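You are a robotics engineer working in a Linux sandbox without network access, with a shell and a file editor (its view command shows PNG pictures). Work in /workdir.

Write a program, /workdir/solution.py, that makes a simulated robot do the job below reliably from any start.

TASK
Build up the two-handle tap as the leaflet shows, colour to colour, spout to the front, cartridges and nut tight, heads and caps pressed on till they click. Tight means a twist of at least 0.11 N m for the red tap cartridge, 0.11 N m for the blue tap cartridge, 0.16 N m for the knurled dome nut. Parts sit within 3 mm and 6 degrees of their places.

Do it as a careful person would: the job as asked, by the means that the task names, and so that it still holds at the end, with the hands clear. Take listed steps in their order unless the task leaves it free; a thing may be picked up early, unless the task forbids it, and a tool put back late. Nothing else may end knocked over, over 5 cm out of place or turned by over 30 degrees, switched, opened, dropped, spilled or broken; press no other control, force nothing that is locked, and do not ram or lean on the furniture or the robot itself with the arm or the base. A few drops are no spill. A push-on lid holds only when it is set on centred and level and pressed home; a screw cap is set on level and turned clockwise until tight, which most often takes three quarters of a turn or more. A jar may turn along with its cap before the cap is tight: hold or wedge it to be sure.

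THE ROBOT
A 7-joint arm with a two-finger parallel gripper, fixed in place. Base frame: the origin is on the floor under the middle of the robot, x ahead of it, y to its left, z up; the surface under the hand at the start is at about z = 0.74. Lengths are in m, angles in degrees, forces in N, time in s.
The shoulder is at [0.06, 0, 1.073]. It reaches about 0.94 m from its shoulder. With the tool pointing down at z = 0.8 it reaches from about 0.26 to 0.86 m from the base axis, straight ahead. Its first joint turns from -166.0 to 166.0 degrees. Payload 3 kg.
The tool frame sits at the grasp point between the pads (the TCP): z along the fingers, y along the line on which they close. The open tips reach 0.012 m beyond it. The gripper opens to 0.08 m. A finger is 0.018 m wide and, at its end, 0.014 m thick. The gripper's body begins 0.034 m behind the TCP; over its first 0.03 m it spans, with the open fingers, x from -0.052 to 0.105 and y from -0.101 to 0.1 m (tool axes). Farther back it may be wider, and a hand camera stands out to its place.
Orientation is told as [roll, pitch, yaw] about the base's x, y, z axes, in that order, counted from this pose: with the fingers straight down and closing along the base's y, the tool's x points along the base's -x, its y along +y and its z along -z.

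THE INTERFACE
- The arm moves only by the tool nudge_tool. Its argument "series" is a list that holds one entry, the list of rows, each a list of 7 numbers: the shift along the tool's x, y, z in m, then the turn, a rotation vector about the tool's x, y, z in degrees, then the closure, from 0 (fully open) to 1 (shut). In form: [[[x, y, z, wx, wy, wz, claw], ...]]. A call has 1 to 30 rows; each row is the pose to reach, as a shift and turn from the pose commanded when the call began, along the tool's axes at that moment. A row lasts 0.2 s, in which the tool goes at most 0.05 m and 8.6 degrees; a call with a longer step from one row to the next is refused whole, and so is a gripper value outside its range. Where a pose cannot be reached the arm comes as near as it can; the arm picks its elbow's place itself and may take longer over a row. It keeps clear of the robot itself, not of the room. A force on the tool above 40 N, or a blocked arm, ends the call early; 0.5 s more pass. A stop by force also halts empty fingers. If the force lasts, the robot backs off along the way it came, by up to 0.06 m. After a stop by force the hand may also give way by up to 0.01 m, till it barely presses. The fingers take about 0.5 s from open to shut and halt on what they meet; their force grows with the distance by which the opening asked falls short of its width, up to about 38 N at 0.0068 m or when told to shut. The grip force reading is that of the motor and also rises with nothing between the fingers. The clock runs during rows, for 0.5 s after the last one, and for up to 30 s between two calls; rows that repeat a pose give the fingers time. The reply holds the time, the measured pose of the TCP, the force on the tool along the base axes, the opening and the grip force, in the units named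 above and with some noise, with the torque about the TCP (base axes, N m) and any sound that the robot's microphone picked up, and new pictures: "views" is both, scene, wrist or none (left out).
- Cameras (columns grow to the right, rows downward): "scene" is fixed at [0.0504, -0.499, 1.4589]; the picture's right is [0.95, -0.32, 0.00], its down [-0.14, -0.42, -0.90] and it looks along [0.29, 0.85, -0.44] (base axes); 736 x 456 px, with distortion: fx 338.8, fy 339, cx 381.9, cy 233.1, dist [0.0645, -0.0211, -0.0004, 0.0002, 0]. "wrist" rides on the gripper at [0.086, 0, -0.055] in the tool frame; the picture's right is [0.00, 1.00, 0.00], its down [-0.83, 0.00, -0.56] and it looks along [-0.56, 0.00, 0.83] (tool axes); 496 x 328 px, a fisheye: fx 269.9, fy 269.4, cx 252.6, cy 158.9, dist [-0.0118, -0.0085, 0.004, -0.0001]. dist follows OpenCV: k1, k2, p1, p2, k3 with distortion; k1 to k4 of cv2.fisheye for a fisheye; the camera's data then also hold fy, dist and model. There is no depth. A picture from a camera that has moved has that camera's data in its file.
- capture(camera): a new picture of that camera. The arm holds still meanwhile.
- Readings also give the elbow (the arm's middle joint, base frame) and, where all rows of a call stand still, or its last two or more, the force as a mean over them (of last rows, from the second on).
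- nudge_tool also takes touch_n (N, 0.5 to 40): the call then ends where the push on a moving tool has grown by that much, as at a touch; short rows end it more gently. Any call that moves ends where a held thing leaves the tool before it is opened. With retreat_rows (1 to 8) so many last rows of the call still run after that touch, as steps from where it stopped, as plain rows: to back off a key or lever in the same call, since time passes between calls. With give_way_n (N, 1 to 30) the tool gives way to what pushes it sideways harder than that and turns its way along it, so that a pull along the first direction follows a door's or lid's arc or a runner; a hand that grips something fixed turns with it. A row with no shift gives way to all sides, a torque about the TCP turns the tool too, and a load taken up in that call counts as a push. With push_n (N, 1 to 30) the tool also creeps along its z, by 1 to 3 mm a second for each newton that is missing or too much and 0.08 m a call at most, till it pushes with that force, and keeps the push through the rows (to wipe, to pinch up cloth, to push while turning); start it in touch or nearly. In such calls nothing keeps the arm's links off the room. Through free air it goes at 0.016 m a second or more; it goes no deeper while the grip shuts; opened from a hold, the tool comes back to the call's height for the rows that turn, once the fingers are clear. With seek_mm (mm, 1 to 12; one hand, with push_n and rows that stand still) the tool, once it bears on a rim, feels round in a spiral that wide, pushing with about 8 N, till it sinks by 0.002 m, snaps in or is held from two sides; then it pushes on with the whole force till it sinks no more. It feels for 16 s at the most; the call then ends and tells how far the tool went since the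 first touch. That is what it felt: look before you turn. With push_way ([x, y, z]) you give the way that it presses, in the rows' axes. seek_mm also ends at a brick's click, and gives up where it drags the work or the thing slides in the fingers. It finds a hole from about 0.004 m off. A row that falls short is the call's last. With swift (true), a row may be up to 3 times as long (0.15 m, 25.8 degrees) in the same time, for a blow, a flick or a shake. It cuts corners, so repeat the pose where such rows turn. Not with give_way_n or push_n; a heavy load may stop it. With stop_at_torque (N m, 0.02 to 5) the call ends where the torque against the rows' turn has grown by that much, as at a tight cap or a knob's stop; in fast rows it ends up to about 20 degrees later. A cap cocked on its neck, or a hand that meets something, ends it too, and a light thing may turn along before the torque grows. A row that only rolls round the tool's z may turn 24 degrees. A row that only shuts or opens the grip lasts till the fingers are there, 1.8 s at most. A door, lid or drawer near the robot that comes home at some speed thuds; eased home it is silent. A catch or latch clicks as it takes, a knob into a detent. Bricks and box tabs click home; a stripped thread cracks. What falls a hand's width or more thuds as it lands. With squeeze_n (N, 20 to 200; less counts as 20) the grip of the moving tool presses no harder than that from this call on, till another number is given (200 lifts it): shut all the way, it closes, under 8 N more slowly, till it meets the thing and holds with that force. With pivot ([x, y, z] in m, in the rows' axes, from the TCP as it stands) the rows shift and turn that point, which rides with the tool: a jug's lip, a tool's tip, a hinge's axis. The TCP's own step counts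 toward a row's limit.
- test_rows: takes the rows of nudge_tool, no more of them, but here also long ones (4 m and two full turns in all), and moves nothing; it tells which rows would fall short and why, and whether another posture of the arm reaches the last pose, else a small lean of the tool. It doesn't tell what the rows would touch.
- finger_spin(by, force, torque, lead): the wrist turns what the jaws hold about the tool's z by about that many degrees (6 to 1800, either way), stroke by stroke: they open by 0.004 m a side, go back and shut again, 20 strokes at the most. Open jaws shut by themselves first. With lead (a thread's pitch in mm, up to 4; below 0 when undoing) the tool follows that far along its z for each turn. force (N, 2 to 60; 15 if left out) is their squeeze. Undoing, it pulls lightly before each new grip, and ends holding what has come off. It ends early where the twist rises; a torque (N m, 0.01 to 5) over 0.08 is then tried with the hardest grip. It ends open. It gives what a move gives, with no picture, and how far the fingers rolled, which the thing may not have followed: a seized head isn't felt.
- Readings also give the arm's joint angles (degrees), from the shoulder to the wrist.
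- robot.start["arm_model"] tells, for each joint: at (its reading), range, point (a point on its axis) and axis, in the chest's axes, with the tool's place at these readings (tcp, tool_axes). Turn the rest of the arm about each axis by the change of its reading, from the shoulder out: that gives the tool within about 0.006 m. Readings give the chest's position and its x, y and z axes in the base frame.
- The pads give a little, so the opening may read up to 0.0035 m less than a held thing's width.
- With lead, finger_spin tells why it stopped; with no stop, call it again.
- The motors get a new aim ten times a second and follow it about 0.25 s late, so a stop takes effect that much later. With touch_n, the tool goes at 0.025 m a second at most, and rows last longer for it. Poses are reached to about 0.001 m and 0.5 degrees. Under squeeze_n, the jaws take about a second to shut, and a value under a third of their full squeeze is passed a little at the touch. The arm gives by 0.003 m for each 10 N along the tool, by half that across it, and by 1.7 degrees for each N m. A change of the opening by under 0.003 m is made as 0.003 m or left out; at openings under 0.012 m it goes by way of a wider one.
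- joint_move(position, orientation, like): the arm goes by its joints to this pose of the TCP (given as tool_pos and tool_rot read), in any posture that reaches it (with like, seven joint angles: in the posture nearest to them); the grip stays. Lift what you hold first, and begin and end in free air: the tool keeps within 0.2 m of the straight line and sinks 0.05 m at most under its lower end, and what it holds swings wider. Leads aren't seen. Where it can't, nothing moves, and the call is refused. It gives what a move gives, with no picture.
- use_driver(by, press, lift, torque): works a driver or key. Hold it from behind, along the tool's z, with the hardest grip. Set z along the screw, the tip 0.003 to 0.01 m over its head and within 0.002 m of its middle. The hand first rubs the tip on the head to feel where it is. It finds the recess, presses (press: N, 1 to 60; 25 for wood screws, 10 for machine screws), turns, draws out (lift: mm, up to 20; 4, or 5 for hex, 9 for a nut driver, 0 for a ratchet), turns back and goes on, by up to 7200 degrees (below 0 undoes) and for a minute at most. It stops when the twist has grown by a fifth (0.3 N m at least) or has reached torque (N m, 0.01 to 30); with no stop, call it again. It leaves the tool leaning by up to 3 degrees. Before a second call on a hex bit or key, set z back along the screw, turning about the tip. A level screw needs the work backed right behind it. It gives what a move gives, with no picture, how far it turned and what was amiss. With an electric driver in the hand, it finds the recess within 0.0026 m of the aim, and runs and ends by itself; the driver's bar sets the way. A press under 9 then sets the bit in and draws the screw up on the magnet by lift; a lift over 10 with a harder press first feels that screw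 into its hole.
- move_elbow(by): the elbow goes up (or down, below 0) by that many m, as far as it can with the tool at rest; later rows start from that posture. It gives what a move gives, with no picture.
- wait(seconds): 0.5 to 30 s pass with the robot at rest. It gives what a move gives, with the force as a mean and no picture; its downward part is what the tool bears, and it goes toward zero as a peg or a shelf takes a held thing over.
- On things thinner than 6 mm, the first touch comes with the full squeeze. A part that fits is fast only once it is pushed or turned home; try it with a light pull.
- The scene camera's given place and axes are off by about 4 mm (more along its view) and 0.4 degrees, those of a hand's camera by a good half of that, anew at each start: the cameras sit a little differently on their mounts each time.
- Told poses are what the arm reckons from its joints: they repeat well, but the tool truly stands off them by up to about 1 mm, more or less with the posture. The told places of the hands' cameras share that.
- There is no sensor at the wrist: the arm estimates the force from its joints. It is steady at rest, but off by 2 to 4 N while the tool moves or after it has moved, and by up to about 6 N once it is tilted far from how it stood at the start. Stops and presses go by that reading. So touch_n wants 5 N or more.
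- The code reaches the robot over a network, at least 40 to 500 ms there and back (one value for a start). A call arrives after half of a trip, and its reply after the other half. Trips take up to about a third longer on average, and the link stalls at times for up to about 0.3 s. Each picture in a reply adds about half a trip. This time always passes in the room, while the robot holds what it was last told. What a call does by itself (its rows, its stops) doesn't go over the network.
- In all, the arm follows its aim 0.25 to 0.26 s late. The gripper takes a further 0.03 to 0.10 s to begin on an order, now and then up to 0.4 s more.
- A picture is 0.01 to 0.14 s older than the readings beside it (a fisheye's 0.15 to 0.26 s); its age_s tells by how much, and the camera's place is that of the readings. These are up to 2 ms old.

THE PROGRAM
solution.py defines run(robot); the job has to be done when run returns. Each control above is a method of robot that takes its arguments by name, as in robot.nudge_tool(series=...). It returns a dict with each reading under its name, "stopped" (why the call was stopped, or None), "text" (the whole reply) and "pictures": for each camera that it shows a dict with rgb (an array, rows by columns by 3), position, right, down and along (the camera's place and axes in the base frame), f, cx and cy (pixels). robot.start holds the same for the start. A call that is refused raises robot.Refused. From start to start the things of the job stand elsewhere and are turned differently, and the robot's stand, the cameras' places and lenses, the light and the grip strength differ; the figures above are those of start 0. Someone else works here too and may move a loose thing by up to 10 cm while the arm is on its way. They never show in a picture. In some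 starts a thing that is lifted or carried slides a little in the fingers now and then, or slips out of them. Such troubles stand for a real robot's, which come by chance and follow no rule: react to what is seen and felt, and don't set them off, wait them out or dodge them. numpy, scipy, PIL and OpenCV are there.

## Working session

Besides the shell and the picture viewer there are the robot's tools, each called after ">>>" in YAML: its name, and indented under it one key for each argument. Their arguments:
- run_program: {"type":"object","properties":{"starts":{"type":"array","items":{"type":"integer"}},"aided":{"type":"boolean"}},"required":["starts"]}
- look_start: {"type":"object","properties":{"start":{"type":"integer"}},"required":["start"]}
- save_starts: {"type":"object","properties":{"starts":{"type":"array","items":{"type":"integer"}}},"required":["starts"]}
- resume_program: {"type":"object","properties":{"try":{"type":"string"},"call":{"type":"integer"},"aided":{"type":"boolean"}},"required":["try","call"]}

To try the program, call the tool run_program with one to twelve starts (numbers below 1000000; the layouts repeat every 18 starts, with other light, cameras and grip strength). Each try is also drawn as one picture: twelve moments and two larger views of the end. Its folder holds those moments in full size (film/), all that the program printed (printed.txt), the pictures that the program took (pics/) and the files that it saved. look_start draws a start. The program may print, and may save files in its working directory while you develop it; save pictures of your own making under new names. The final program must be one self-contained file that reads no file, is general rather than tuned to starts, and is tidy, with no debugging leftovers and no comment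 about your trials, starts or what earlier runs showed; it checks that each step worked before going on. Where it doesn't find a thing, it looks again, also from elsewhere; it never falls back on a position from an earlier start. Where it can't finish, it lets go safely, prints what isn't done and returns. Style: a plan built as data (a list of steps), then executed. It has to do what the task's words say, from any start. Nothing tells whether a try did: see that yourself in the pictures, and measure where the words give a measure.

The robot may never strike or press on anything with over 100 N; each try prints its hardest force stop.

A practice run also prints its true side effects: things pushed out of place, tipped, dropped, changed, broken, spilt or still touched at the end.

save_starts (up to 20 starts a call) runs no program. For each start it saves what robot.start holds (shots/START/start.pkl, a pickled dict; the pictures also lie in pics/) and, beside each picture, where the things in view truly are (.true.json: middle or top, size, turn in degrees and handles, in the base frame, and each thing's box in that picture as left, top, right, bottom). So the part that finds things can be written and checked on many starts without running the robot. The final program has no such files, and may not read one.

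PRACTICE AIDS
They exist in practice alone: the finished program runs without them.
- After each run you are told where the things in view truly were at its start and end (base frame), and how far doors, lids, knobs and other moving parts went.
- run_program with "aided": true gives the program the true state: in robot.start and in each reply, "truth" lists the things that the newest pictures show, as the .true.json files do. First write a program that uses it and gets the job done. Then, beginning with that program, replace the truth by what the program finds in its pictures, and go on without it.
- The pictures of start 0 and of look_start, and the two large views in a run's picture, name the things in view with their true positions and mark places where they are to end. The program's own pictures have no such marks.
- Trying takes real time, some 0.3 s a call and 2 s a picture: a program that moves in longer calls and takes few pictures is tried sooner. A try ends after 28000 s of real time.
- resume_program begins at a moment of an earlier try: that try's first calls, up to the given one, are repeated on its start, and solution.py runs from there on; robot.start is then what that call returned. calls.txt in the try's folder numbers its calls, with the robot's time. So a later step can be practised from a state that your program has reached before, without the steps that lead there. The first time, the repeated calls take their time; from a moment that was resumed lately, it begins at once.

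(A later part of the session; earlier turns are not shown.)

```bash
cd /workdir; ls; wc -l src/*; cat dev/mk.sh; cat src/80_plan.py
```

```text
data
dev
old
pics
runs
shots
solution.py
src
start0
    86 src/10_head.py
   150 src/20_view.py
   196 src/30_fit.py
   134 src/35_parts.py
   157 src/40_arm.py
    71 src/50_tap.py
   221 src/55_find.py
   168 src/60_scene.py
   250 src/65_grips.py
   332 src/70_builder.py
   274 src/80_plan.py
  2039 total
#!/bin/bash
# usage: mk.sh upto extra files...
cd /workdir; up=$1; shift
: > solution.py
for f in src/*.py; do b=$(basename $f); if [[ ! "${b:0:2}" > "$up" ]]; then cat $f >> solution.py; fi; done
for f in "$@"; do echo >> solution.py; cat $f >> solution.py; done
python -c "import ast;ast.parse(open('solution.py').read())" && wc -l solution.py


# ---------------------------------------------------------------- building the tap

class Step(namedtuple("Step", "action kind u entry let_go seat twist turns", defaults=[0] * 6)):
    """u is the place along the tap. Heights are those of the part's foot over the table, in mm:
    where it first meets its guide, where the fingers leave it, and where it ends."""

    def pose(self, tap, height, swivel=0):
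        return tap @ Pose([self.u * MM, 0, height * MM], turn(Z, swivel - 90))

    def goals(self, tap):
        return [Goal(0, self.pose(tap, self.let_go, swivel)) for swivel in range(0, 360, 10 if self.kind.round else 360)]


def stands(thing):
    return thing.kind.round and thing.pose.axis[2] > 0.99


def askew(thing):
    """Whether a squat thing, which is fitted from upright only, does not stand."""
    return thing.kind.round and thing.kind not in CARTRIDGE.values() and not stands(thing)


class Builder(Worker):
    """The actions that the steps of the plan name."""

    EASY, TRIES = 5.5, 7

    def __init__(self, robot):
        super().__init__(robot)
        self.fitted = {}

    def resting_places(self, thing, step, obstacles):
        """Goals on the table for a thing; each also costs what it takes to fit the thing from there."""
        kind, seats, goals = thing.kind, step.goals(self.scene.tap), []
        attitudes = [turn(Y, 11.5) if kind is SPOUT else np.eye(3)] + [thing.pose.R] * int(thing.pose.axis[2] < 0.7)
        for attitude in attitudes:
            known = {}
            for goal in spots(self.scene, thing, attitude, obstacles, 3 if attitude[2, 2] > 0.7 else 5):
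                moved = Thing(kind, goal.pose)
                key = tuple(goal.pose.p.round(3)) if stands(moved) else len(known)
                if key not in known:
                    known[key] = min(ease(moved, seats, obstacles), 30)
                goals.append((Goal(goal.cost + known[key], goal.pose), known[key]))
        return goals

    def stage(self, thing, step, cost, also=()):
        """Moves a thing to a place from which it is clearly easier to fit than at this cost, if there is one."""
        places = self.resting_places(thing, step, self.scene.obstacles([thing], also))
        goals = [goal for goal, then in places if then < cost - 1]
        moved = self.shift(thing, goals)
        if not moved and cost == np.inf:
            self.shove(thing, goals)
        return moved or cost == np.inf

    def fetch(self, step):
        """Takes the step's part in a grip that can fit it; returns the pose to bring it to."""
        scene, kind = self.scene, step.kind
        if not scene.loose(kind):
            self.search(kind)
        for _ in range(12):
            things = sorted(scene.loose(kind), key=lambda thing: (not stands(thing), not thing.views))
            self.must(things, f"no {kind.name} is in sight")
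            thing = things[0]
            sure = stands(thing) and kind not in scene.falls
            if not (sure or thing.views or self.inspect(thing)):
                scene.things.remove(thing)
                self.search(kind)
            elif askew(thing) and thing.pose.axis[2] < 0.75:
                scene.falls[kind] = thing.middle
                self.turn_over(thing)
            else:
                way = self.choose(list(filter(stands, things)) if sure else [thing], step.goals(scene.tap))
                cost = way.cost + 20 * askew(thing)
                if (cost < self.EASY or not self.stage(way.thing, step, cost)) and self.take(way.thing, way.grip):
                    return way.goal.pose
        raise Trouble(f"the {kind.name} can't be brought to a good place")

    def insert(self, step, force=10, **options):
        """Brings the step's part over its place and lowers it, feeling for the way where it meets a rim."""
        arm, tool = self.arm, self.fetch(step) @ self.hold.inverse()
        lead = (step.entry - step.let_go) * MM
        self.goto(tool.raised(lead + 0.016))
        if arm.move(tool.raised(lead + 4 * MM), touch_n=TOUCH):
            arm.settle(tool.raised(lead + 4 * MM))
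        guided = False
        for spiral in (4, 7, 10, 0):
            arm.move(Pose([*arm.aim.p[:2], tool.p[2] - 2 * MM], tool.R), step=3 * MM, touch_n=TOUCH - 2)
            self.must(arm.width > 0.008, f"the {step.kind.name} slipped out")
            if arm.tool.p[2] < tool.p[2] + min(lead - 3 * MM, 6 * MM if guided else 2.5 * MM):
                return
            self.must(spiral, f"the {step.kind.name} does not go onto its place")
            arm.push(force, seek_mm=spiral, **options)
            self.must(np.linalg.norm((arm.tool.p - tool.p)[:2]) < 6.5 * MM, f"the {step.kind.name} slid off its place")
            guided = "two sides" in arm.text or "snap" in arm.text
            if guided and lead < 6 * MM:
                return

    def mount(self, step, **push):
        """The step's part, which is put on its place unless it is there already."""
        if step not in self.fitted:
            self.insert(step, **push)
            thing = self.fitted[step] = self.load
            self.arm.move(self.arm.aim.raised(0.3 * MM))
            self.let_go()
            thing.pose, thing.loose = step.pose(self.scene.tap, step.let_go if step.turns else step.seat), False
        return self.fitted[step]

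    def expect(self, step, there):
        """Gives the step's part up for lost unless it was found on its place."""
        if not there:
            self.fitted.pop(step).loose = True
            self.scene.falls[step.kind] = self.arm.tool.p
            raise Trouble(f"the {step.kind.name} is not on the tap")

    def stance(self, step, heights, opening, arcs=(0,)):
        """A pose of the hand on the axis of the step's seated part, and the arc that it can turn clockwise from there."""
        seat, obstacles = step.pose(self.scene.tap, step.seat), self.scene.obstacles([self.fitted[step]])
        out, options = heading(seat.p - SHOULDER), []
        for height, arc, pitch, middle in itertools.product(heights, arcs, range(0, -25, -4), range(-30, 91, 15)):
            tools = [Pose(seat.at(height * Z), hand(out + middle + arc / 2 - yaw, pitch)) for yaw in range(0, arc + 1, 10)]
            cost = max(strain(tool.p, tool.R) for tool in tools) - arc / 100 + 2 * (pitch < 0) + 100 * height
            options.append((cost, arc, tools))
        for cost, arc, tools in sorted(options, key=lambda option: option[0]):
            if cost < np.inf and all(obstacles.hand_gap(tool, opening) > 0 for tool in tools) and self.arm.can(*tools[::3]):
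                return tools[0], arc
        raise Trouble(f"the {step.kind.name} can't be reached on the tap")

    def press_top(self, step, force=TOUCH):
        """Presses on the step's part with the shut fingertips; returns how far it stands over its seat."""
        arm, (tool, _) = self.arm, self.stance(step, [step.kind.ends[1, 2] + 0.012], 0.0)
        tool = tool.shifted(-0.012 * (tool.axis + Z) + MM * Z)
        self.goto(tool.raised(0.018), 0.0)
        arm.move(tool.raised(-0.005 - 0.6 * MM * force), step=1.5 * MM, touch_n=force)
        proud = arm.tool.p[2] - tool.p[2]
        self.must(arm.move(tool.raised(0.02), step=0.01), "the hand could not rise")
        self.expect(step, proud > -3 * MM)
        return proud

    def lay(self, step):
        """Lays the part on its place and sees that it hides the brass that it goes round."""
        thing = self.mount(step)
        self.rise()
        view, collar = self.arm.look(), step.kind.shape.pieces[0]
        points = thing.pose.at(ring(collar.profile[0, 0], collar.height / 2, 36))
        facing = points[np.argsort(np.linalg.norm(points - view.pose.p, axis=1))[:9]]
        self.expect(step, view.read("brass", facing).mean() < 0.6)

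    def click_on(self, step):
        """Pushes the part on while it is held, and presses it home from above."""
        snaps = self.arm.snaps
        self.mount(step, force=26, squeeze_n=60)
        for force in (27, 33):
            proud = self.press_top(step, force)
            if self.arm.snaps > snaps:
                break
        self.must(proud < 2.5 * MM, f"the {step.kind.name} does not click home")

    def stroke(self, step, start, arc, pace):
        """Grips the part at the tool pose start, turns it by arc, in calls of pace degrees, and goes back open.

        Returns whether it was tight: then it bears the twist, and its corners wedge the fingers apart.
        """
        arm, thing, handle = self.arm, self.fitted[step], HANDLES[step.kind][0]
        rows = int(np.ceil(pace / (20 if start.axis[2] < -0.9999 else 7.5)))
        sink = min(thing.pose.p[2] - step.pose(self.scene.tap, step.seat).p[2],
                   (step.let_go - step.seat) * MM / step.turns * arc / 360)
        poses = [(thing.pose @ start).turned(turn(Z, -arc * t)).raised(-sink * t) for t in np.linspace(0, 1, 1 + rows * arc // pace)]
        arm.opening, narrowest, tight = 0, OPEN, False
        for done in range(rows + 1, len(poses) + 1, rows):
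            arm.follow(poses[done - rows - 1:done], squeeze_n=SQUEEZE + 4)
            self.expect(step, abs(arm.width - handle.width) < 4 * MM)
            narrowest = min(narrowest, arm.width)
            tight = arm.width > narrowest + 0.4 * MM and arm.torque[2] > step.twist + 0.06
            if tight:
                break
        thing.pose, arm.opening = thing.pose.raised(-sink), handle.width + 8 * MM
        self.must(arm.follow(poses[:done][::-1]), "the hand could not turn back")
        arm.trust(0.4)
        return tight

    def screw_on(self, step):
        """Turns the part down stroke by stroke, and on till it is tight; the fingers slip long before a thread gives."""
        thing, handle = self.mount(step), HANDLES[step.kind][0]
        seat = step.pose(self.scene.tap, step.seat)
        tool, arc = self.stance(step, handle.points[0, 2] + np.array([13, 16]) * MM, handle.width + 8 * MM, (120, 60))
        start = seat.inverse() @ tool
        self.goto(thing.pose @ start, handle.width + 8 * MM)
        self.arm.settle(thing.pose @ start)
        while thing.pose.p[2] > seat.p[2] + 0.1 * MM:
            self.stroke(step, start, arc, arc)
        for _ in range(4):
            for _ in range(240 // arc):
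                self.stroke(step, start, arc, arc)
            if self.stroke(step, start, 60, 5):
                self.must(self.press_top(step) < 2 * MM, f"the {step.kind.name} is stuck over its seat")
                return
        raise Trouble(f"the {step.kind.name} does not get tight")

    def square_spout(self, step):
        """Swivels the spout to the front by pinching its tube at the place where it belongs."""
        arm, tap = self.arm, self.scene.tap
        point = step.pose(tap, step.seat).at(np.array([142, 0, 71]) * MM)
        tool = min((Pose(point, hand(heading(tap.R[:, 1]) + yaw)) for yaw in (0, 180)), key=lambda t: strain(t.p, t.R))
        self.goto(tool, OPEN)
        arm.settle(tool)
        arm.grip(0, squeeze_n=20)
        self.must(abs(arm.width - 0.016) < 4 * MM, "the spout is not between the fingers")
        self.let_go()

    def clear_front(self, step):
        """Moves the loose parts that the mounted spout would hang over."""
        scene = self.scene
        spout = Thing(SPOUT, step.pose(scene.tap, step.seat))
        for later in (s for s in PLAN[PLAN.index(step):] if s.kind is not SPOUT):
            for thing in scene.loose(later.kind):
                seats, others = later.goals(scene.tap), [thing, *scene.loose(SPOUT)]
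                cost = min(ease(thing, seats, scene.obstacles(others, [spout])), 30)
                if cost > ease(thing, seats, scene.obstacles(others)) + 1.2:
                    self.stage(thing, later, cost, [spout])

    def carry_out(self, step):
        """Does a step; after a mishap it frees the hand, looks at everything again and starts the step anew."""
        for attempt in range(self.TRIES):
            try:
                if attempt:
                    self.free_hand()
                    self.survey()
                self.unwind()
                return getattr(self, step.action)(step)
            except (Trouble, self.arm.robot.Refused) as trouble:
                print(f"Setback: {trouble}.")
                self.scene.mishaps.append(self.arm.tool)
        raise Trouble(f"a step went wrong {self.TRIES} times")


RED, BLUE = -90, 90
PLAN = [
    Step("lay", BASE_RING, RED, 59, 44, 44),
    Step("lay", BASE_RING, BLUE, 59, 44, 44),
    Step("screw_on", CARTRIDGE["blue"], BLUE, 59, 51, 46, 0.11, 3),
    Step("screw_on", CARTRIDGE["red"], RED, 59, 51, 46, 0.11, 3),
    Step("lay", SHROUD, RED, 60, 52, 52),
    Step("lay", SHROUD, BLUE, 60, 52, 52),
    Step("lay", GLIDE_RING, 0, 94, 66, 44),
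    Step("clear_front", SPOUT, 0, seat=49),
    Step("lay", SPOUT, 0, 94, 49, 49),
    Step("square_spout", SPOUT, 0, seat=49),
    Step("lay", GLIDE_RING, 0, 94, 89, 89),
    Step("screw_on", NUT, 0, 107, 105, 94.5, 0.16, 6),
    Step("square_spout", SPOUT, 0, seat=49),
    Step("click_on", HEAD["red"], RED, 100, 88, 86),
    Step("click_on", HEAD["blue"], BLUE, 100, 88, 86),
    Step("click_on", CAP["red"], RED, 114, 111, 107.6),
    Step("click_on", CAP["blue"], BLUE, 114, 111, 107.6),
]


def run(robot):
    builder, steps = Builder(robot), list(PLAN)
    try:
        builder.find_tap()
        builder.survey()
        while steps:
            builder.carry_out(steps[0])
            steps.pop(0)
        print("The tap is built up.")
    except (Trouble, robot.Refused) as trouble:
        print(f"Giving up, as {trouble}. Not done:")
        for step in steps:
            print(f"  {step.action.replace('_', ' ')}: {step.kind.name}")
    if builder.scene:
        builder.retreat()
```

```bash
cd /workdir; cat src/70_builder.py
```

```text
# ---------------------------------------------------------------- moving about and handling things

class Trouble(Exception):
    """Something did not go as planned; the message tells what."""


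Way = namedtuple("Way", "cost thing grip goal")


class Worker:
    """Moves the hand through the scene, looks at things, takes them and puts them down.

    load is the thing in the hand and hold its pose in the tool frame.
    """

    CLEAR, HEADROOM, SLID = 0.012, 0.062, 0.025
    TAP_VIEWS = [(-60, 0, 0.22), (0, 12, 0.2), (45, 0, 0.2), (30, -20, 0.22), (-30, -20, 0.22)]
    TABLE_VIEWS = [(0.25, -0.05, -70, 5, 0.36), (0.25, -0.05, -15, 5, 0.36), (0.22, -0.12, -45, 28, 0.33),
                   (0, -0.17, 0, 25, 0.33), (-0.22, -0.17, 0, 25, 0.33), (-0.33, -0.1, 60, 15, 0.36),
                   (-0.33, 0.08, 35, 12, 0.39), (-0.3, 0.08, -10, 22, 0.39), (-0.3, -0.06, -55, 10, 0.38),
                   (-0.1, -0.1, 0, 0, 0.38), (0, 0, 0, 0, 0.3)]

    def __init__(self, robot):
        self.arm, self.scene, self.load, self.hold, self.surveys = Arm(robot), None, None, None, 0

    @property
    def home(self):
        out = unit((self.scene.tap.p - SHOULDER) * [1, 1, 0])
        return Pose(SHOULDER + 0.5 * out, hand(heading(out) + 25))

    def must(self, done, what):
        if not done:
            raise Trouble(what)

    def room(self, tool, obstacles):
        """The gap round the hand and its load in flight."""
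        gap = obstacles.hand_gap(tool, max(self.arm.opening, self.arm.width), self.HEADROOM)
        if self.load and gap > 0:
            gap = min(gap, obstacles.gap(tool @ self.hold, load_hull(self.load.kind), self.HEADROOM))
        return gap if reachable(tool) else -1.0

    def above(self, tool, obstacles):
        """The lowest pose straight over this one from which the hand can fly."""
        poses = [tool.raised(z) for z in np.arange(0, 0.2, 0.01)]
        return poses[np.argmax([min(self.room(pose, obstacles), self.CLEAR) // MM for pose in poses])]

    def route(self, start, end, obstacles):
        """The corners of a free way, or None."""
        def free(corners, least):
            return all(self.room(pose.raised(0.1 * MM), obstacles) >= least
                       for a, b in zip([start] + corners, corners) for pose in between(a, b, 0.015, 7))

        def arches(*stops):
            for z in np.arange(min(start.p[2], end.p[2]), TABLE + 0.42, 0.03):
                high = [Pose([*pose.p[:2], z], pose.R) for pose in (start, *stops, end)]
                corners = high[int(z < start.p[2] + MM):len(high) - (z < end.p[2] + MM)] + [end]
                if free(corners, clear):
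                    yield corners

        clear = min(self.CLEAR, max(self.room(start, obstacles), -8 * MM), max(self.room(end, obstacles), 0)) - MM
        ways = itertools.chain([[end]] * free([end], Obstacles.FAR - MM), itertools.islice(arches(), 0, 7, 3),
                               itertools.islice(arches(self.home), 0, 7, 3))
        return next((corners for corners in ways if self.arm.can(start, *corners)), None)

    def lift(self):
        """Feels its way up to where the hand can fly; false if it is held back or loses its load."""
        start = self.above(self.arm.aim, self.scene.obstacles([self.load]))
        if start.p[2] < self.arm.aim.p[2] + MM:
            return True
        self.arm.move(start, touch_n=2.5 * TOUCH)
        return self.arm.stopped is None or self.arm.stopped == SHORT and self.arm.tool.p[2] > start.p[2] - 0.01

    def rise(self):
        self.must(self.lift(), "the hand could not rise or lost its load")

    def approach(self, goal, opening=None):
        """Rises, sets the jaws, flies over the goal and feels its way down to it; false at a touch."""
        arm, obstacles = self.arm, self.scene.obstacles([self.load])
        self.rise()
        if opening is not None:
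            arm.grip(opening)
            self.rise()
        end = self.above(goal, obstacles)
        corners = self.route(arm.aim, end, obstacles)
        if not corners:
            self.unwind(0)
            corners = self.route(arm.aim, end, obstacles)
        self.must(corners, "there is no free way")
        self.must(arm.move(*corners), "the hand was stopped in flight or lost its load")
        return end.p[2] < goal.p[2] + MM or arm.move(goal, touch_n=TOUCH)

    def goto(self, goal, opening=None):
        self.must(self.approach(goal, opening), "the hand met something on its way down")

    def unwind(self, limit=25):
        """Brings the elbow back over the hand where it has wandered aside by more than limit."""
        arm, home, out = self.arm, self.home, heading(self.home.p - SHOULDER)
        if abs(arm.joints[2]) >= limit:
            self.rise()
            obstacles = self.scene.obstacles([self.load])
            ends = [home, Pose(home.p, arm.aim.R), Pose((home.p + [*arm.aim.p[:2], home.p[2]]) / 2, arm.aim.R)]
            corners = next(filter(None, (self.route(arm.aim, end, obstacles) for end in ends)), None)
            self.must(corners and arm.move(*corners), "the arm can't unwind")
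            arm.read(arm.robot.joint_move(position=home.p.tolist(), orientation=[0, 0, out + 25],
                                          like=[out, 0, 0, 125, 0, 60, -25]))

    def look_at(self, target, yaw, pitch, distance):
        """A view of the target from about the given side, in a list; empty where the hand can't get there."""
        obstacles = self.scene.obstacles()
        for farther, lifted in itertools.product((0, 0.07), range(0, 40, 5)):
            tool = viewpoint(target, yaw, pitch - lifted, distance + farther)
            if self.room(tool, obstacles) >= self.CLEAR and self.arm.can(tool):
                self.goto(tool)
                return [self.arm.look()]
        return []

    def find_tap(self):
        """Finds the tap and calibrates the hand's camera on it."""
        arm = self.arm
        home, views = arm.aim, [View(picture) for picture in arm.robot.start["pictures"].values()]
        for yaw in (0, 60, -60, 120):
            if yaw:
                arm.move(Pose(home.p, hand(yaw, -15)), touch_n=2 * TOUCH)
                views.append(arm.look())
            for _, guess in guess_tap(views)[:2]:
                tools = [viewpoint(guess.at(0.05 * Z), heading(guess.R[:, 1]), pitch, 0.3) for pitch in (0, -10, -20)]
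                tools = [tool for tool in tools if reachable(tool)]
                if not tools or not arm.move(tools[0], touch_n=2 * TOUCH):
                    continue
                close = [arm.look()]
                merit, guess = (guess_tap(close) or [(0, None)])[0]
                if merit > 5:
                    self.scene = Scene(guess)
                    for side, pitch, distance in self.TAP_VIEWS:
                        close += self.look_at(guess.at(0.05 * Z), heading(guess.R[:, 1]) + side, pitch, distance)
                    self.scene.tap, arm.camera, worst = calibrate(close, guess_tap(close[:3])[0][1])
                    if worst > 0.45:
                        return
        raise Trouble("the tap was not found")

    def survey(self):
        """Maps the table, from somewhat other places each time."""
        tap, views = self.scene.tap, []
        aside = (0, 14, -14, 7, -7)[self.surveys % 5]
        self.surveys += 1
        self.rise()
        self.arm.grip(OPEN)
        self.unwind()
        for u, v, side, pitch, distance in self.TABLE_VIEWS:
            views += self.look_at(tap.at([u, v, 0]), heading(tap.R[:, 1]) + side + aside, pitch, distance)
        self.scene.update(views)
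        self.unwind()

    def locate(self, thing):
        """Corrects the pose of a thing by one more view."""
        thing.views.append(self.arm.look())
        pose, fits = refine(thing.kind, thing.pose, thing.views, (8, 6, 4, 3, 2, 1.5, 1.5))
        now, share = agreement(thing.kind.shape, pose, thing.views[-1])
        self.must(fits > 0.2 and (now > 0.18 or share < 0.3), f"the {thing.kind.name} is not where it was")
        thing.pose = pose

    def inspect(self, thing, reach=0.04, least=0.3):
        """Finds the thing's pose anew from several sides; false if it is not there."""
        views, reach = [], reach + thing.kind.size
        for side, pitch in ((-60, 10), (-5, 0), (50, 10), (105, 0)):
            views += self.look_at(thing.middle, heading(thing.middle - SHOULDER) + side, pitch, 0.12 + 0.8 * reach)
        pose, fits = self.scene.recognise(thing, views, reach) if views else (None, 0)
        if fits > least:
            thing.pose, thing.views = pose, views
        return fits > least

    def search(self, kind):
        """Looks for a thing that isn't on the map: closely at likely places, and then all over the table."""
        scene = self.scene
        for place in scene.suspects(kind):
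            thing = Thing(kind, Pose(place))
            if self.inspect(thing, 0.09, 0.38):
                thing.views = []
                scene.clutter = scene.clutter[cKDTree(thing.skin[:, :2]).query(scene.clutter[:, :2])[0] > 0.012]
                scene.things.append(thing)
                scene.falls.setdefault(kind, place)
                return
        self.survey()

    def choose(self, things, goals, rough=False):
        """The best way to bring one of the things to one of the goals; its cost is infinite if there is none."""
        ways = [zip(transfers(thing, goals, self.scene.obstacles([thing]), rough), itertools.repeat(thing)) for thing in things]
        for (cost, grip, goal), thing in itertools.islice(heapq.merge(*ways, key=lambda way: way[0][0]), 30):
            there = goal.pose @ thing.pose.inverse() @ grip.tool
            if self.arm.can(grip.tool.raised(0.07), grip.tool, grip.tool.raised(0.07), there.raised(0.07), there):
                return Way(cost, thing, grip, goal)
        return Way(np.inf, things[0], None, None)

    def take(self, thing, grip):
        """Looks at the thing once more from over its grip, and grips it, unless the grip turns out to be barred."""
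        arm, planned, held = self.arm, Thing(thing.kind, thing.pose), thing.pose.inverse() @ grip.tool
        self.rise()
        arm.grip(grip.opening)
        obstacles = self.scene.obstacles()
        ahead = self.above(grip.tool.shifted(0.09 * Z - 0.045 * grip.tool.R[:, 0]), obstacles)
        for tool in (ahead, self.above(off(grip.tool), obstacles)):
            if tool is not ahead or self.room(tool, obstacles) >= self.CLEAR:
                self.goto(tool)
                self.locate(thing)
        tool = over_table(thing.pose @ held, obstacles.floor, grip.opening)
        if access(tool, grip.opening, self.scene.obstacles([thing]), thing.skin) == np.inf:
            if np.abs(thing.skin - planned.skin).max() > 2.5 * MM:
                return False
            tool = over_table(grip.tool.shifted(thing.middle - planned.middle), obstacles.floor, grip.opening)
        thing.views = []
        self.must(arm.move(off(tool).raised(0.01), off(tool), tool.shifted((off(tool).p - tool.p) / 4), touch_n=TOUCH)
                  and arm.move(tool, step=3 * MM, touch_n=TOUCH), f"the fingers met something over the {thing.kind.name}")
        arm.grip(0, squeeze_n=60 if thing.kind is SPOUT else SQUEEZE)
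        self.must(abs(arm.width - grip.handle.width + 1.5 * MM) < 4 * MM, f"the fingers missed the {thing.kind.name}")
        self.load, self.hold = thing, arm.tool.inverse() @ thing.pose
        self.hold.p[1] = held.inverse().p[1]
        return True

    def let_go(self):
        """Opens the fingers a little and draws them off what they held."""
        arm = self.arm
        if self.load:
            self.load.pose, self.load = arm.tool @ self.hold, None
        arm.grip(arm.width + 8 * MM)
        arm.move(off(arm.aim), touch_n=2 * TOUCH)
        self.must(arm.stopped in (None, SHORT), "the fingers could not get clear")

    def put_down(self, pose, deeper=MM):
        """Lowers the load till it touches, at most a little deeper than the pose, and lets it go."""
        thing, tool = self.load, pose @ self.hold.inverse()
        if self.approach(tool.raised(0.012)):
            self.arm.move(over_table(tool.raised(-deeper), self.scene.tap.p[2] - 2 * MM), step=3 * MM, touch_n=TOUCH - 2)
        self.let_go()
        thing.pose = pose

    def shift(self, thing, goals):
        """Moves a thing to one of the goals on the table; false if there is no grip for that."""
        way = self.choose([thing], goals, rough=True)
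        if way.grip and self.take(thing, way.grip):
            self.put_down(way.goal.pose)
        return way.grip is not None

    def tip(self, pivot, arc):
        """Lifts the load, turns it by arc about the pivot and lowers it till it or the fingers touch."""
        arm = self.arm
        lifted = arm.aim.raised(0.02)
        self.must(arm.move(lifted) and arm.follow([tipped(lifted, pivot, arc * t) for t in np.linspace(0, 1, 14)]),
                  "the hand could not swing")
        arm.move(over_table(arm.aim.raised(-0.06), self.scene.tap.p[2]), step=3 * MM, touch_n=TOUCH - 1)

    def can_swing(self, swing):
        return self.arm.can(swing.grip.tool.raised(0.07), swing.grip.tool, swing.sweep[0])

    def turning_places(self, thing, obstacles):
        """Goals on the table at which a toppled thing has room to be turned; the more ways, the better."""
        places, rated = {}, []
        for goal in spots(self.scene, thing, thing.pose.R, obstacles, None, 0):
            if np.linalg.norm(goal.pose.p - thing.pose.p) > 0.015:
                places.setdefault((*goal.pose.at(thing.kind.middle).round(3), *goal.pose.axis.round(2)), []).append(goal)
        for goals in places.values():
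            ways = list(itertools.islice(swings(Thing(thing.kind, goals[0].pose), obstacles), 9))
            if ways:
                rated.append((goals[0].cost / 2 + ways[0].grip.cost + 9 - len(ways) / 2, ways[0], goals))
        able = (place for place in sorted(rated, key=lambda place: place[0])[:40] if self.can_swing(place[1]))
        return [Goal(cost, goal.pose) for cost, _, goals in itertools.islice(able, 15) for goal in goals]

    def turn_over(self, thing):
        """Turns a toppled thing by a quarter. One that is still on its side then is pressed on the table
        while the hand swings back, and is turned by another quarter."""
        arm, scene, obstacles = self.arm, self.scene, self.scene.obstacles([thing])
        swing = next(filter(self.can_swing, itertools.islice(swings(thing, obstacles), 12)), None)
        if not swing:
            goals = self.turning_places(thing, obstacles)
            if not self.shift(thing, goals):
                self.shove(thing, goals)
        elif self.take(thing, swing.grip):
            self.tip(swing.pivot, swing.arc)
            if swing.pivots:
                arm.push(10)
                arm.push(10, [tipped(arm.aim, swing.pivot, -swing.arc * t) for t in np.linspace(0, 0.9, 20)])
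                self.tip(swing.pivot, 0.9 * swing.arc)
            self.let_go()
            thing.pose = Pose([*thing.middle[:2], scene.tap.p[2]])

    def shove(self, thing, goals):
        """Slides a thing to where it can be gripped and brought to one of the goals."""
        arm, obstacles = self.arm, self.scene.obstacles([thing])
        for _, tool, shift in sorted(shoves(thing, obstacles), key=lambda shove: shove[0])[:30]:
            if (next(transfers(Thing(thing.kind, thing.pose.shifted(shift)), goals, obstacles, True), None)
                    and arm.can(tool.raised(0.05), tool, tool.shifted(shift))):
                self.scene.falls[thing.kind] = thing.middle
                self.scene.mishaps.append(tool)
                self.goto(tool.raised(0.016 * thing.level), 0.0)
                if thing.level:
                    arm.move(tool.raised(-3 * MM), step=2 * MM, touch_n=TOUCH - 2)
                    arm.push(TOUCH - 1, between(arm.aim, arm.aim.shifted(shift), 3 * MM, 8))
                else:
                    arm.move(tool.shifted(shift + 3 * MM * unit(shift)), step=4 * MM, touch_n=TOUCH)
                    arm.move(arm.aim.shifted(-3 * MM * unit(shift)), touch_n=TOUCH)
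                thing.pose, thing.views = thing.pose.shifted((arm.tool.p - tool.p) * [1, 1, 0]), []
                return
        raise Trouble(f"the {thing.kind.name} can't be gripped where it lies")

    def free_hand(self):
        """Sets down what the hand still holds, which may have slid down in the fingers, and rises."""
        arm, scene, thing = self.arm, self.scene, self.load
        if thing:
            scene.falls[thing.kind] = arm.tool.p
            self.hold = arm.tool.inverse() @ (arm.tool @ self.hold).raised(-self.SLID)
            arm.grip(0)
        if thing and arm.width > 3 * MM and self.lift():
            obstacles, now = scene.obstacles([thing]), arm.tool @ self.hold
            tools = [(goal.cost, goal.pose @ self.hold.inverse()) for goal in spots(scene, thing, thing.pose.R, obstacles)]
            tools.sort(key=lambda option: option[0] + strain(option[1].p, option[1].R))
            free = (tool for _, tool in tools
                    if access(tool.raised(-self.SLID), arm.width + 8 * MM, obstacles, np.zeros((0, 3))) < np.inf)
            below = arm.tool.raised(scene.tap.p[2] - now.at(thing.kind.shape.skin)[:, 2].min())
            self.put_down(next(free, below) @ self.hold, 0.1)
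            scene.falls[thing.kind] = thing.middle
        else:
            self.load = None
            self.let_go()
        self.rise()

    def retreat(self):
        """Leaves the hand empty and clear of everything."""
        for _ in range(3):
            with contextlib.suppress(Trouble, self.arm.robot.Refused):
                self.free_hand()
                return self.goto(self.home)
```

```bash
cd /workdir; cat src/10_head.py src/40_arm.py src/35_parts.py
```

```text
"""Builds up the two-handle tap as its leaflet shows.

The robot finds the tap, calibrates its hand camera on it, maps the loose parts and then works
through PLAN. Lengths are in m and angles in degrees; the shapes of the parts are given in mm.
"""
import contextlib
import functools
import heapq
import itertools
from collections import namedtuple

import cv2
import numpy as np
from scipy.spatial import cKDTree
from scipy.spatial.transform import Rotation

MM = 0.001
X, Y, Z = np.eye(3)


def unit(v):
    v = np.asarray(v, float)
    return v / (np.linalg.norm(v, axis=-1, keepdims=True) + 1e-12)


def turn(axis, degrees):
    return Rotation.from_rotvec(unit(axis) * degrees, degrees=True).as_matrix()


def twist(vector):
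    """Rotation matrix of a rotation vector in radians."""
    return cv2.Rodrigues(np.asarray(vector, float))[0]


def angle_between(a, b):
    return np.degrees(np.arccos(np.clip(np.dot(unit(a), unit(b)), -1, 1)))


def swing(a, b):
    """The shortest rotation that takes direction a to direction b."""
    axis = np.cross(a, b)
    if np.linalg.norm(axis) < 1e-9:
        axis = np.cross(a, X if abs(unit(a)[0]) < 0.9 else Y)
    return turn(axis, angle_between(a, b))


def heading(v):
    return np.degrees(np.arctan2(v[1], v[0]))


def wrap(degrees):
    return (degrees + 180) % 360 - 180


class Pose:
    """A place p and axes R."""

    def __init__(self, p=(0, 0, 0), R=np.eye(3)):
        self.p, self.R = np.array(p, float), np.array(R, float)

    def __matmul__(self, other):
        return Pose(self.at(other.p), self.R @ other.R)

    def at(self, points):
        return np.asarray(points) @ self.R.T + self.p

    def local(self, points):
        return (np.asarray(points) - self.p) @ self.R

    def inverse(self):
        return Pose(-self.p @ self.R, self.R.T)

    def shifted(self, by):
        return Pose(self.p + by, self.R)

    def raised(self, by):
        return self.shifted(Z * by)

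    def turned(self, R, about=None):
        about = self.p if about is None else about
        return Pose(about + R @ (self.p - about), R @ self.R)

    @property
    def axis(self):
        return self.R[:, 2]



# ---------------------------------------------------------------- the arm

DOWN = np.diag([-1.0, 1.0, -1.0])
SHOULDER = np.array([0.06, 0.0, 1.073])
OPEN = 0.08
TOUCH, SQUEEZE = 8, 22
SHORT = "out of reach"
CAMERA, CAMERA_LOOK = np.array([0.086, 0, -0.055]), unit([-0.56, 0, 0.83])


def hand(yaw, pitch=0.0, roll=0.0):
    """Tool axes. The camera looks along the heading yaw; a pitch below 0 lifts its look."""
    return Rotation.from_euler("xyz", [roll, pitch, yaw], degrees=True).as_matrix() @ DOWN


def rotation_vector(R):
    return Rotation.from_matrix(R).as_rotvec()


def dot(a, b):
    return np.sum(a * b, -1)


def yaw_of(p, R):
    """The yaw of tool poses, counted on through the range of the last joint, and that range's middle."""
    middle = np.degrees(np.arctan2(p[..., 1], p[..., 0] - SHOULDER[0])) + 45
    yaw = np.degrees(np.arctan2(-R[..., 1, 0] - R[..., 0, 1], R[..., 1, 1] - R[..., 0, 0]))
    return middle + wrap(yaw - middle), middle


def lean_and_spin(tool):
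    """The tool's axes as a lean from straight down and a yaw."""
    return rotation_vector(swing(-Z, tool.axis)), yaw_of(tool.p, tool.R)[0]


def between(a, b, step, spin):
    """Poses from a (left out) to b, at most step and spin apart."""
    (lean_a, yaw_a), (lean_b, yaw_b) = lean_and_spin(a), lean_and_spin(b)
    degrees = np.hypot(np.degrees(np.linalg.norm(lean_b - lean_a)), yaw_b - yaw_a) * (1 + 0.2 * np.linalg.norm(lean_a + lean_b))
    count = int(max(1, np.ceil(np.linalg.norm(b.p - a.p) / step), np.ceil(degrees / spin)))
    return [Pose(a.p + (b.p - a.p) * t, twist(lean_a + (lean_b - lean_a) * t) @ hand(yaw_a + (yaw_b - yaw_a) * t))
            for t in np.arange(1, count + 1) / count]


def wrist_centre(p, R):
    """Where the forearm ends when it leans toward the shoulder."""
    axis = R[..., 2]
    flange = p - 0.207 * axis
    home = SHOULDER - flange
    return flange + 0.088 * unit(home - dot(home, axis)[..., None] * axis)


def strain(p, R):
    """How awkward tool poses are for the arm: 0 at ease, infinite out of reach."""
    upper, fore, axis = 0.3266, 0.3928, R[..., 2]
    wrist = wrist_centre(p, R) - SHOULDER
    span = np.linalg.norm(wrist, axis=-1)
    dip = (np.arcsin(-wrist[..., 2] / span) + np.radians(12.1)
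           + np.arccos(np.clip((span ** 2 + fore ** 2 - upper ** 2) / (2 * span * fore), -1, 1)))
    under = -unit(wrist * [1, 1, 0]) * np.sin(dip)[..., None] - Z * np.cos(dip)[..., None]
    bend = np.degrees(np.arcsin(np.clip(dot(axis, under), -1, 1)))
    lean = np.degrees(np.arccos(np.clip(-axis[..., 2], -1, 1)))
    yaw, middle = yaw_of(p, R)
    cost = (lean / 25 + 2 * ramp(lean, 50, 72) + ((yaw - middle + 20) / 130) ** 2 + 2 * ramp(bend, 5, -30)
            + 0.6 * ramp(abs(span - 0.456), 0.225, 0.257))
    able = (span > 0.2) & (span < 0.713) & (abs(yaw - middle) < 140) & (bend > -30) & (lean < 72)
    return np.where(able, cost, np.inf)


def reachable(tool):
    return strain(tool.p, tool.R) < np.inf


def viewpoint(target, yaw, pitch, distance):
    """The tool pose from which the hand's camera looks at the target."""
    R = hand(yaw, pitch)
    return Pose(target - R @ (CAMERA + distance * CAMERA_LOOK), R)


class Arm:
    """The robot's controls, in terms of poses in the base frame.

    tool is the measured pose and aim the commanded one, which rows start from.
    """

    def __init__(self, robot):
        self.robot, self.opening, self.camera, self.snaps = robot, OPEN, Camera(), 0
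        self.read(robot.start)

    def read(self, reply, aim=None):
        roll, pitch, yaw = reply["tool_rot"]
        self.tool = Pose(reply["tool_pos"], hand(yaw, pitch, roll))
        self.width, self.force = reply["gripper_width"], np.array(reply["wrist_force"])
        self.torque, self.text, self.pictures = np.array(reply["wrist_torque"]), reply["text"], reply.get("pictures")
        self.joints = reply["joint angles"]
        self.stopped = reply["stopped"] or (SHORT if SHORT in self.text else None)
        self.snaps += any(word in str(reply.get("heard")) for word in ("snap", "click"))
        self.aim = aim if aim and not self.stopped else self.tool

    def rows(self, poses):
        steps = [self.aim.inverse() @ pose for pose in poses]
        claw = float(np.clip(1 - self.opening / OPEN, 0, 1))
        return [[*s.p.tolist(), *np.degrees(rotation_vector(s.R)).tolist(), claw] for s in steps]

    def follow(self, poses, **options):
        """Runs through the poses, a row each; false where a call was stopped."""
        for i in range(0, len(poses), 30):
            part = poses[i:i + 30]
            self.read(self.robot.nudge_tool(series=[self.rows(part)], **options), part[-1])
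            if self.stopped:
                return False
        return True

    def can(self, *poses):
        """Whether the joints allow the way through the poses."""
        way = [pose for a, b in zip((self.aim,) + poses, poses) for pose in between(a, b, 0.3, 50)]
        try:
            return "fall short" not in self.robot.test_rows(series=[self.rows(way)])["text"]
        except self.robot.Refused:
            return False

    def trust(self, share):
        """In free air the measured pose tells where the commanded one has drifted to."""
        off = self.aim.inverse() @ self.tool
        self.aim = self.aim @ Pose(share * off.p, twist(share * rotation_vector(off.R)))

    def move(self, *poses, step=0.04, spin=8.0, **options):
        """Goes in straight lines through the poses."""
        way = []
        for a, b in zip((self.aim,) + poses, poses):
            way += way[-1:] + between(a, b, step, spin)
        done = self.follow(way, **options)
        self.trust(0.4)
        return done

    def settle(self, pose, within=0.45 * MM):
        """Steps up and back until the joints' friction leaves the tool straight over the pose."""
        for _ in range(3):
            if np.linalg.norm((self.tool.p - pose.p)[:2]) < within or self.stopped:
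                break
            self.follow([pose.raised(1.5 * MM), pose, pose], touch_n=TOUCH)
            self.trust(0.6)

    def grip(self, opening, **options):
        self.opening = min(opening, OPEN)
        self.follow([self.aim], **options)

    def push(self, force, poses=(), **options):
        """Presses straight down, standing still or while running through the poses."""
        self.follow(poses or [self.aim] * 8, push_n=force, push_way=(-self.aim.R[2]).tolist(), **options)
        self.aim = self.tool

    def look(self):
        self.follow([self.aim], views="wrist")
        return View(self.pictures["wrist"], self.camera, self.tool, self.width)


# ---------------------------------------------------------------- the tap and its parts

TABLE = 0.74


def sleeve(inner, outer, height):
    return [(inner, 0), (outer, 0), (outer, height), (inner, height)]


def dome(radius, height, wider, higher):
    """Facets of a quarter of an ellipse about (radius, height)."""
    return [(radius + wider * np.cos(t), height + higher * np.sin(t), heading([higher * np.cos(t), wider * np.sin(t)]))
            for t in np.linspace(0, np.pi / 2, 14)]


BOSSES = [Lathe(sleeve(10, 15.7, 14.8), [1, 2, 3], [1], at=(u, 0, 44)) for u in (-90, 90)]
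POST = Lathe([(0, 0), (10.7, 0), (10.7, 47.9), (9.3, 49.2), (5.5, 49.2), (5.5, 61.6), (4.7, 62.4), (0, 62.4)],
             [1, 2, 6], [1], at=(0, 0, 44))
MARKS = [Box((u - 18.3, -42.4, 18), (u + 18.3, -31.6, 18)) for u in (-90, 90)]
TAP = Shape(*BOSSES, POST, *MARKS)
TAP_BODY = Shape(*BOSSES, POST, Box((-140, -45, 0), (140, 45, 18)), Box((-118, -29, 18), (118, 29, 44)))


def patch(xs, ys, z):
    return np.array(list(itertools.product(xs, ys, [z])), float)


def stack(*points):
    return np.concatenate(points)


def sheath(path, radius):
    """Points round a line of points."""
    return stack(*(p + ring(radius, 0, 6) @ swing(Z, q - p).T for p, q in zip(path[:-1], path[1:])))


def lying(yaws, pitch=0, roll=0, low=0, high=0):
    """Ways to rest: axes, and the lowest and highest place of the origin."""
    return [(turn(Z, yaw) @ turn(Y, pitch) @ turn(X, roll), low * MM, max(low, high) * MM) for yaw in yaws]


UPRIGHT = lying([0])
SLIDING, TURNING, TUMBLING = np.array([[1, 1, 0, 0, 0, 0], [1, 1, 0, 0, 0, 1], [1, 1, 1, 1, 1, 1]])


class Kind:
    """A kind of loose thing, and how it is told in pictures.

    probes are (colour, weight, points in mm); the very first point is the one searched for.
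    rests are the ways in which it is laid out, freedom tells which shifts and turns are open in them,
    and tilts are those in which it may lie after a fall.
    """

    def __init__(self, name, count, shape, probes, rests=UPRIGHT, freedom=SLIDING, tilts=(0, 20, 95, 180)):
        self.name, self.count, self.shape = name, count, shape
        self.rests, self.freedom, self.tilts = rests, freedom, tilts
        self.probes = [(colour, weight, np.array(points, float) * MM) for colour, weight, points in probes]
        low, high = shape.skin.min(0), shape.skin.max(0)
        self.middle, self.size = (low + high) / 2, np.linalg.norm(high - low) / 2
        self.round = len(shape.pieces) == 1 and isinstance(shape.pieces[0], Lathe)
        self.ends = np.array([0 * Z, high[2] * Z] if self.round else [low, high])

    def changes(self, pose):
        """The shifts and turns, six numbers each and of their likely size, that the pose may need."""
        at_rest = any(abs(pose.axis[2] - level) < 1e-5 for level in (-1, *(R[2, 2] for R, _, _ in self.rests)))
        changes = np.diag(np.repeat([3 * MM, 3 * MM / self.size], 3))
        if self.round and not at_rest:
            changes[3:, 3:] = changes[3:, 3:] @ pose.R.T
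            return changes[:5]
        return changes[np.flatnonzero(self.freedom if at_rest else TUMBLING)]


BASE_RING = Kind(
    "base ring", 2, Shape(Lathe([(16.1, 0), (25, 0), (25, 6.5), (22.5, 8), (16.1, 8)], [0, 1, 2, 4], [1])),
    [("grey", 1, ring(20, 8, 16)), ("table", 0.5, ring(8, 4, 6)), ("grey", -0.5, ring(31, 6, 12))],
    tilts=(0, 25, 60, 90))
GLIDE_RING = Kind(
    "glide ring", 2, Shape(Lathe(sleeve(11.3, 18, 5), [0, 1, 2, 3], [1])),
    [("grey", 1, ring(14.6, 4, 12)), ("table", 0.5, ring(4, 4, 4)), ("grey", -0.5, ring(23, 4, 12))],
    tilts=(0, 25, 60, 90))
SHROUD = Kind(
    "shroud", 2, Shape(Lathe([(17.5, 0), (20.5, 0), (20, 18), (18, 25), (13.2, 32), (7.8, 32), (7.8, 29), (17, 22)],
                             [0, 1, 4, 5], [1, 2, 3])),
    [("grey", 1, ring(11, 32, 12)), ("dark", 0.5, ring(3, 32, 4)), ("grey", -0.5, ring(25, 28, 12))])
NUT = Kind(
    "dome nut", 1, Mirror(Lathe([(6, 0), (18, 0), (18, 17), (15.5, 21), (10, 24), (0, 24), (0, 12), (6, 12)], [0], []),
                          [(18, 0, -90), *((18, z, 0) for z in range(0, 17, 2)), *dome(2.3, 15.5, 15.1, 7.5)]),
    [("grey", 1.5, stack(ring(3, 20, 3), ring(11, 20, 9))), ("dark", -0.5, ring(3, 24, 4)), ("grey", -0.5, ring(22, 20, 12))])
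HEAD_SHAPE = Shape(Lathe([(0, 0), (22, 0), (22, 25), (19, 28), (8.8, 28), (8.8, 21), (0, 21)], [1, 3, 4], [1],
                         marks=[(4, 0), (22, 15.3), (22, 23.3)]))
CAP_SHAPE = Shape(Lathe([(0, 0), (7.6, 0), (7.6, 6.6), (11, 6.6), (11, 12.8), (6, 14.2), (0, 14.5)], [1, 3, 4], [1, 3]))
CARTRIDGE_SHAPE = Shape(Lathe([(0, 0), (9.3, 0), (9.3, 13.5), (12, 13.5), (12, 16), (10.3, 16), (10.3, 29.5), (7.1, 29.5),
                               (7.1, 40), (4, 40), (4, 53.5), (0, 53.5)], [1, 3, 4, 7, 8, 10], [1, 5, 7, 9]))
HEAD, CAP, CARTRIDGE = {}, {}, {}
for hue, other in (("red", "blue"), ("blue", "red")):
    HEAD[hue] = Kind(f"{hue} head", 1, HEAD_SHAPE, [
        ("grey", 1.3, stack(ring(17, 28, 12), ring(4, 28, 3))), ("grey", -0.5, ring(28, 28, 12)),
        (hue, 1, ring(22, 20, 16)), (other, -1, ring(22, 20, 16))])
    CAP[hue] = Kind(f"{hue} cap", 1, CAP_SHAPE, [
        (hue, 1.5, stack(ring(2, 12, 2), ring(7, 12, 8))), (hue, -1, ring(16, 12, 12))], tilts=(0, 63, 90, 180))
    CARTRIDGE[hue] = Kind(f"{hue} cartridge", 1, CARTRIDGE_SHAPE, [
        ("brass", 1, line((0, 0, 20), (0, 0, 14), 3)), (hue, 1.5, line((0, 0, 33), (0, 0, 37), 3)),
        (other, -1.5, line((0, 0, 33), (0, 0, 37), 3)), ("brass", 0.3, line((0, 0, 46), (0, 0, 51), 3)),
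        ("brass", -0.5, stack(ring(17, 20, 6), ring(13, 40, 6)))],
        lying([0], low=3) + lying(range(0, 360, 10), 102, low=15.5), TURNING, tilts=(0, 70, 102))

SPOUT_PATH = np.array([(18, 0, 19), (40, 0, 19), (136, 0, 68), (160.3, 0, 68), (167.5, 0, 53.5), (167.5, 0, 47)])
SPOUT = Kind(
    "spout", 1, Shape(Lathe(sleeve(11.5, 18, 39), [0, 1, 2, 3], [1]), Tube(SPOUT_PATH, 8.5),
                      Lathe(sleeve(0, 10.2, 18), [1], [1], at=(167.5, 0, 29))),
    [("grey", 1.1, stack([(88, 0, 43.5)], line(*SPOUT_PATH[1:3], 12), SPOUT_PATH[3:], [(28, 0, 19)])),
     ("grey", 0.4, stack(ring(14, 36, 8), ring(8, 20, 3))),
     ("grey", -0.7, sheath(line(*SPOUT_PATH[1:3], 25), 18))],
    [rest for way in ((0, 0, 14), (12, 0, 4), (17, 0, 18), (14, 25, 8, 20), (14, -25, 8, 20), (2, 80, 12, 24), (2, -80, 12, 24))
     for rest in lying(range(0, 360, 6), *way)], TUMBLING)
BLOCK = Kind(
    "valve block", 1, Shape(Box((-50, -28, 0), (50, 28, 16))),
    [("wood", 1.5, stack(patch([0], [0], 16), patch([-44, -15, 15, 44], [-22, 22], 16))),
     ("wood", -1, stack(patch([-40, 0, 40], [-37, 37], 16), patch([-59, 59], [-20, 0, 20], 16)))],
    lying(range(0, 180, 6)), TURNING)
REST = Kind(
    "spout rest", 1, Shape(Box((-30, -77, 0), (30, 106, 14)), Box((-22, -106, 0), (22, -77, 46)),
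                           Lathe(sleeve(0, 9.5, 18), [2], [1], at=(0, 82, 14))),
    [("wood", 1.5, stack(patch([-23, 23], range(0, 101, 33), 12), patch([-23, 23], [-35, -70], 12), patch([-15, 15], [-85, -100], 44))),
     ("wood", -1, stack(patch([-39, 39], range(-100, 101, 40), 12), patch([-20, 20], [115], 12)))],
    lying(range(0, 360, 5)), TURNING)
LEAFLET = Kind(
    "leaflet", 1, Shape(Box((-210, 0, 0), (210, 328, 0), spacing=10)),
    [("table", 1, patch([-190, -160, 160, 190], [-4], 6)), ("table", 1, patch([-222, 222], [0, 15], 0)),
     ("table", -1, patch(range(-200, 201, 50), [12], 0)), ("table", -1, patch([-200, 200], [12, 30, 60], 0))],
    lying(range(-20, 21, 2), roll=54), TURNING)
KINDS = [BLOCK, REST, SPOUT, BASE_RING, GLIDE_RING, SHROUD, NUT, *CARTRIDGE.values(), *HEAD.values(), *CAP.values()]
```

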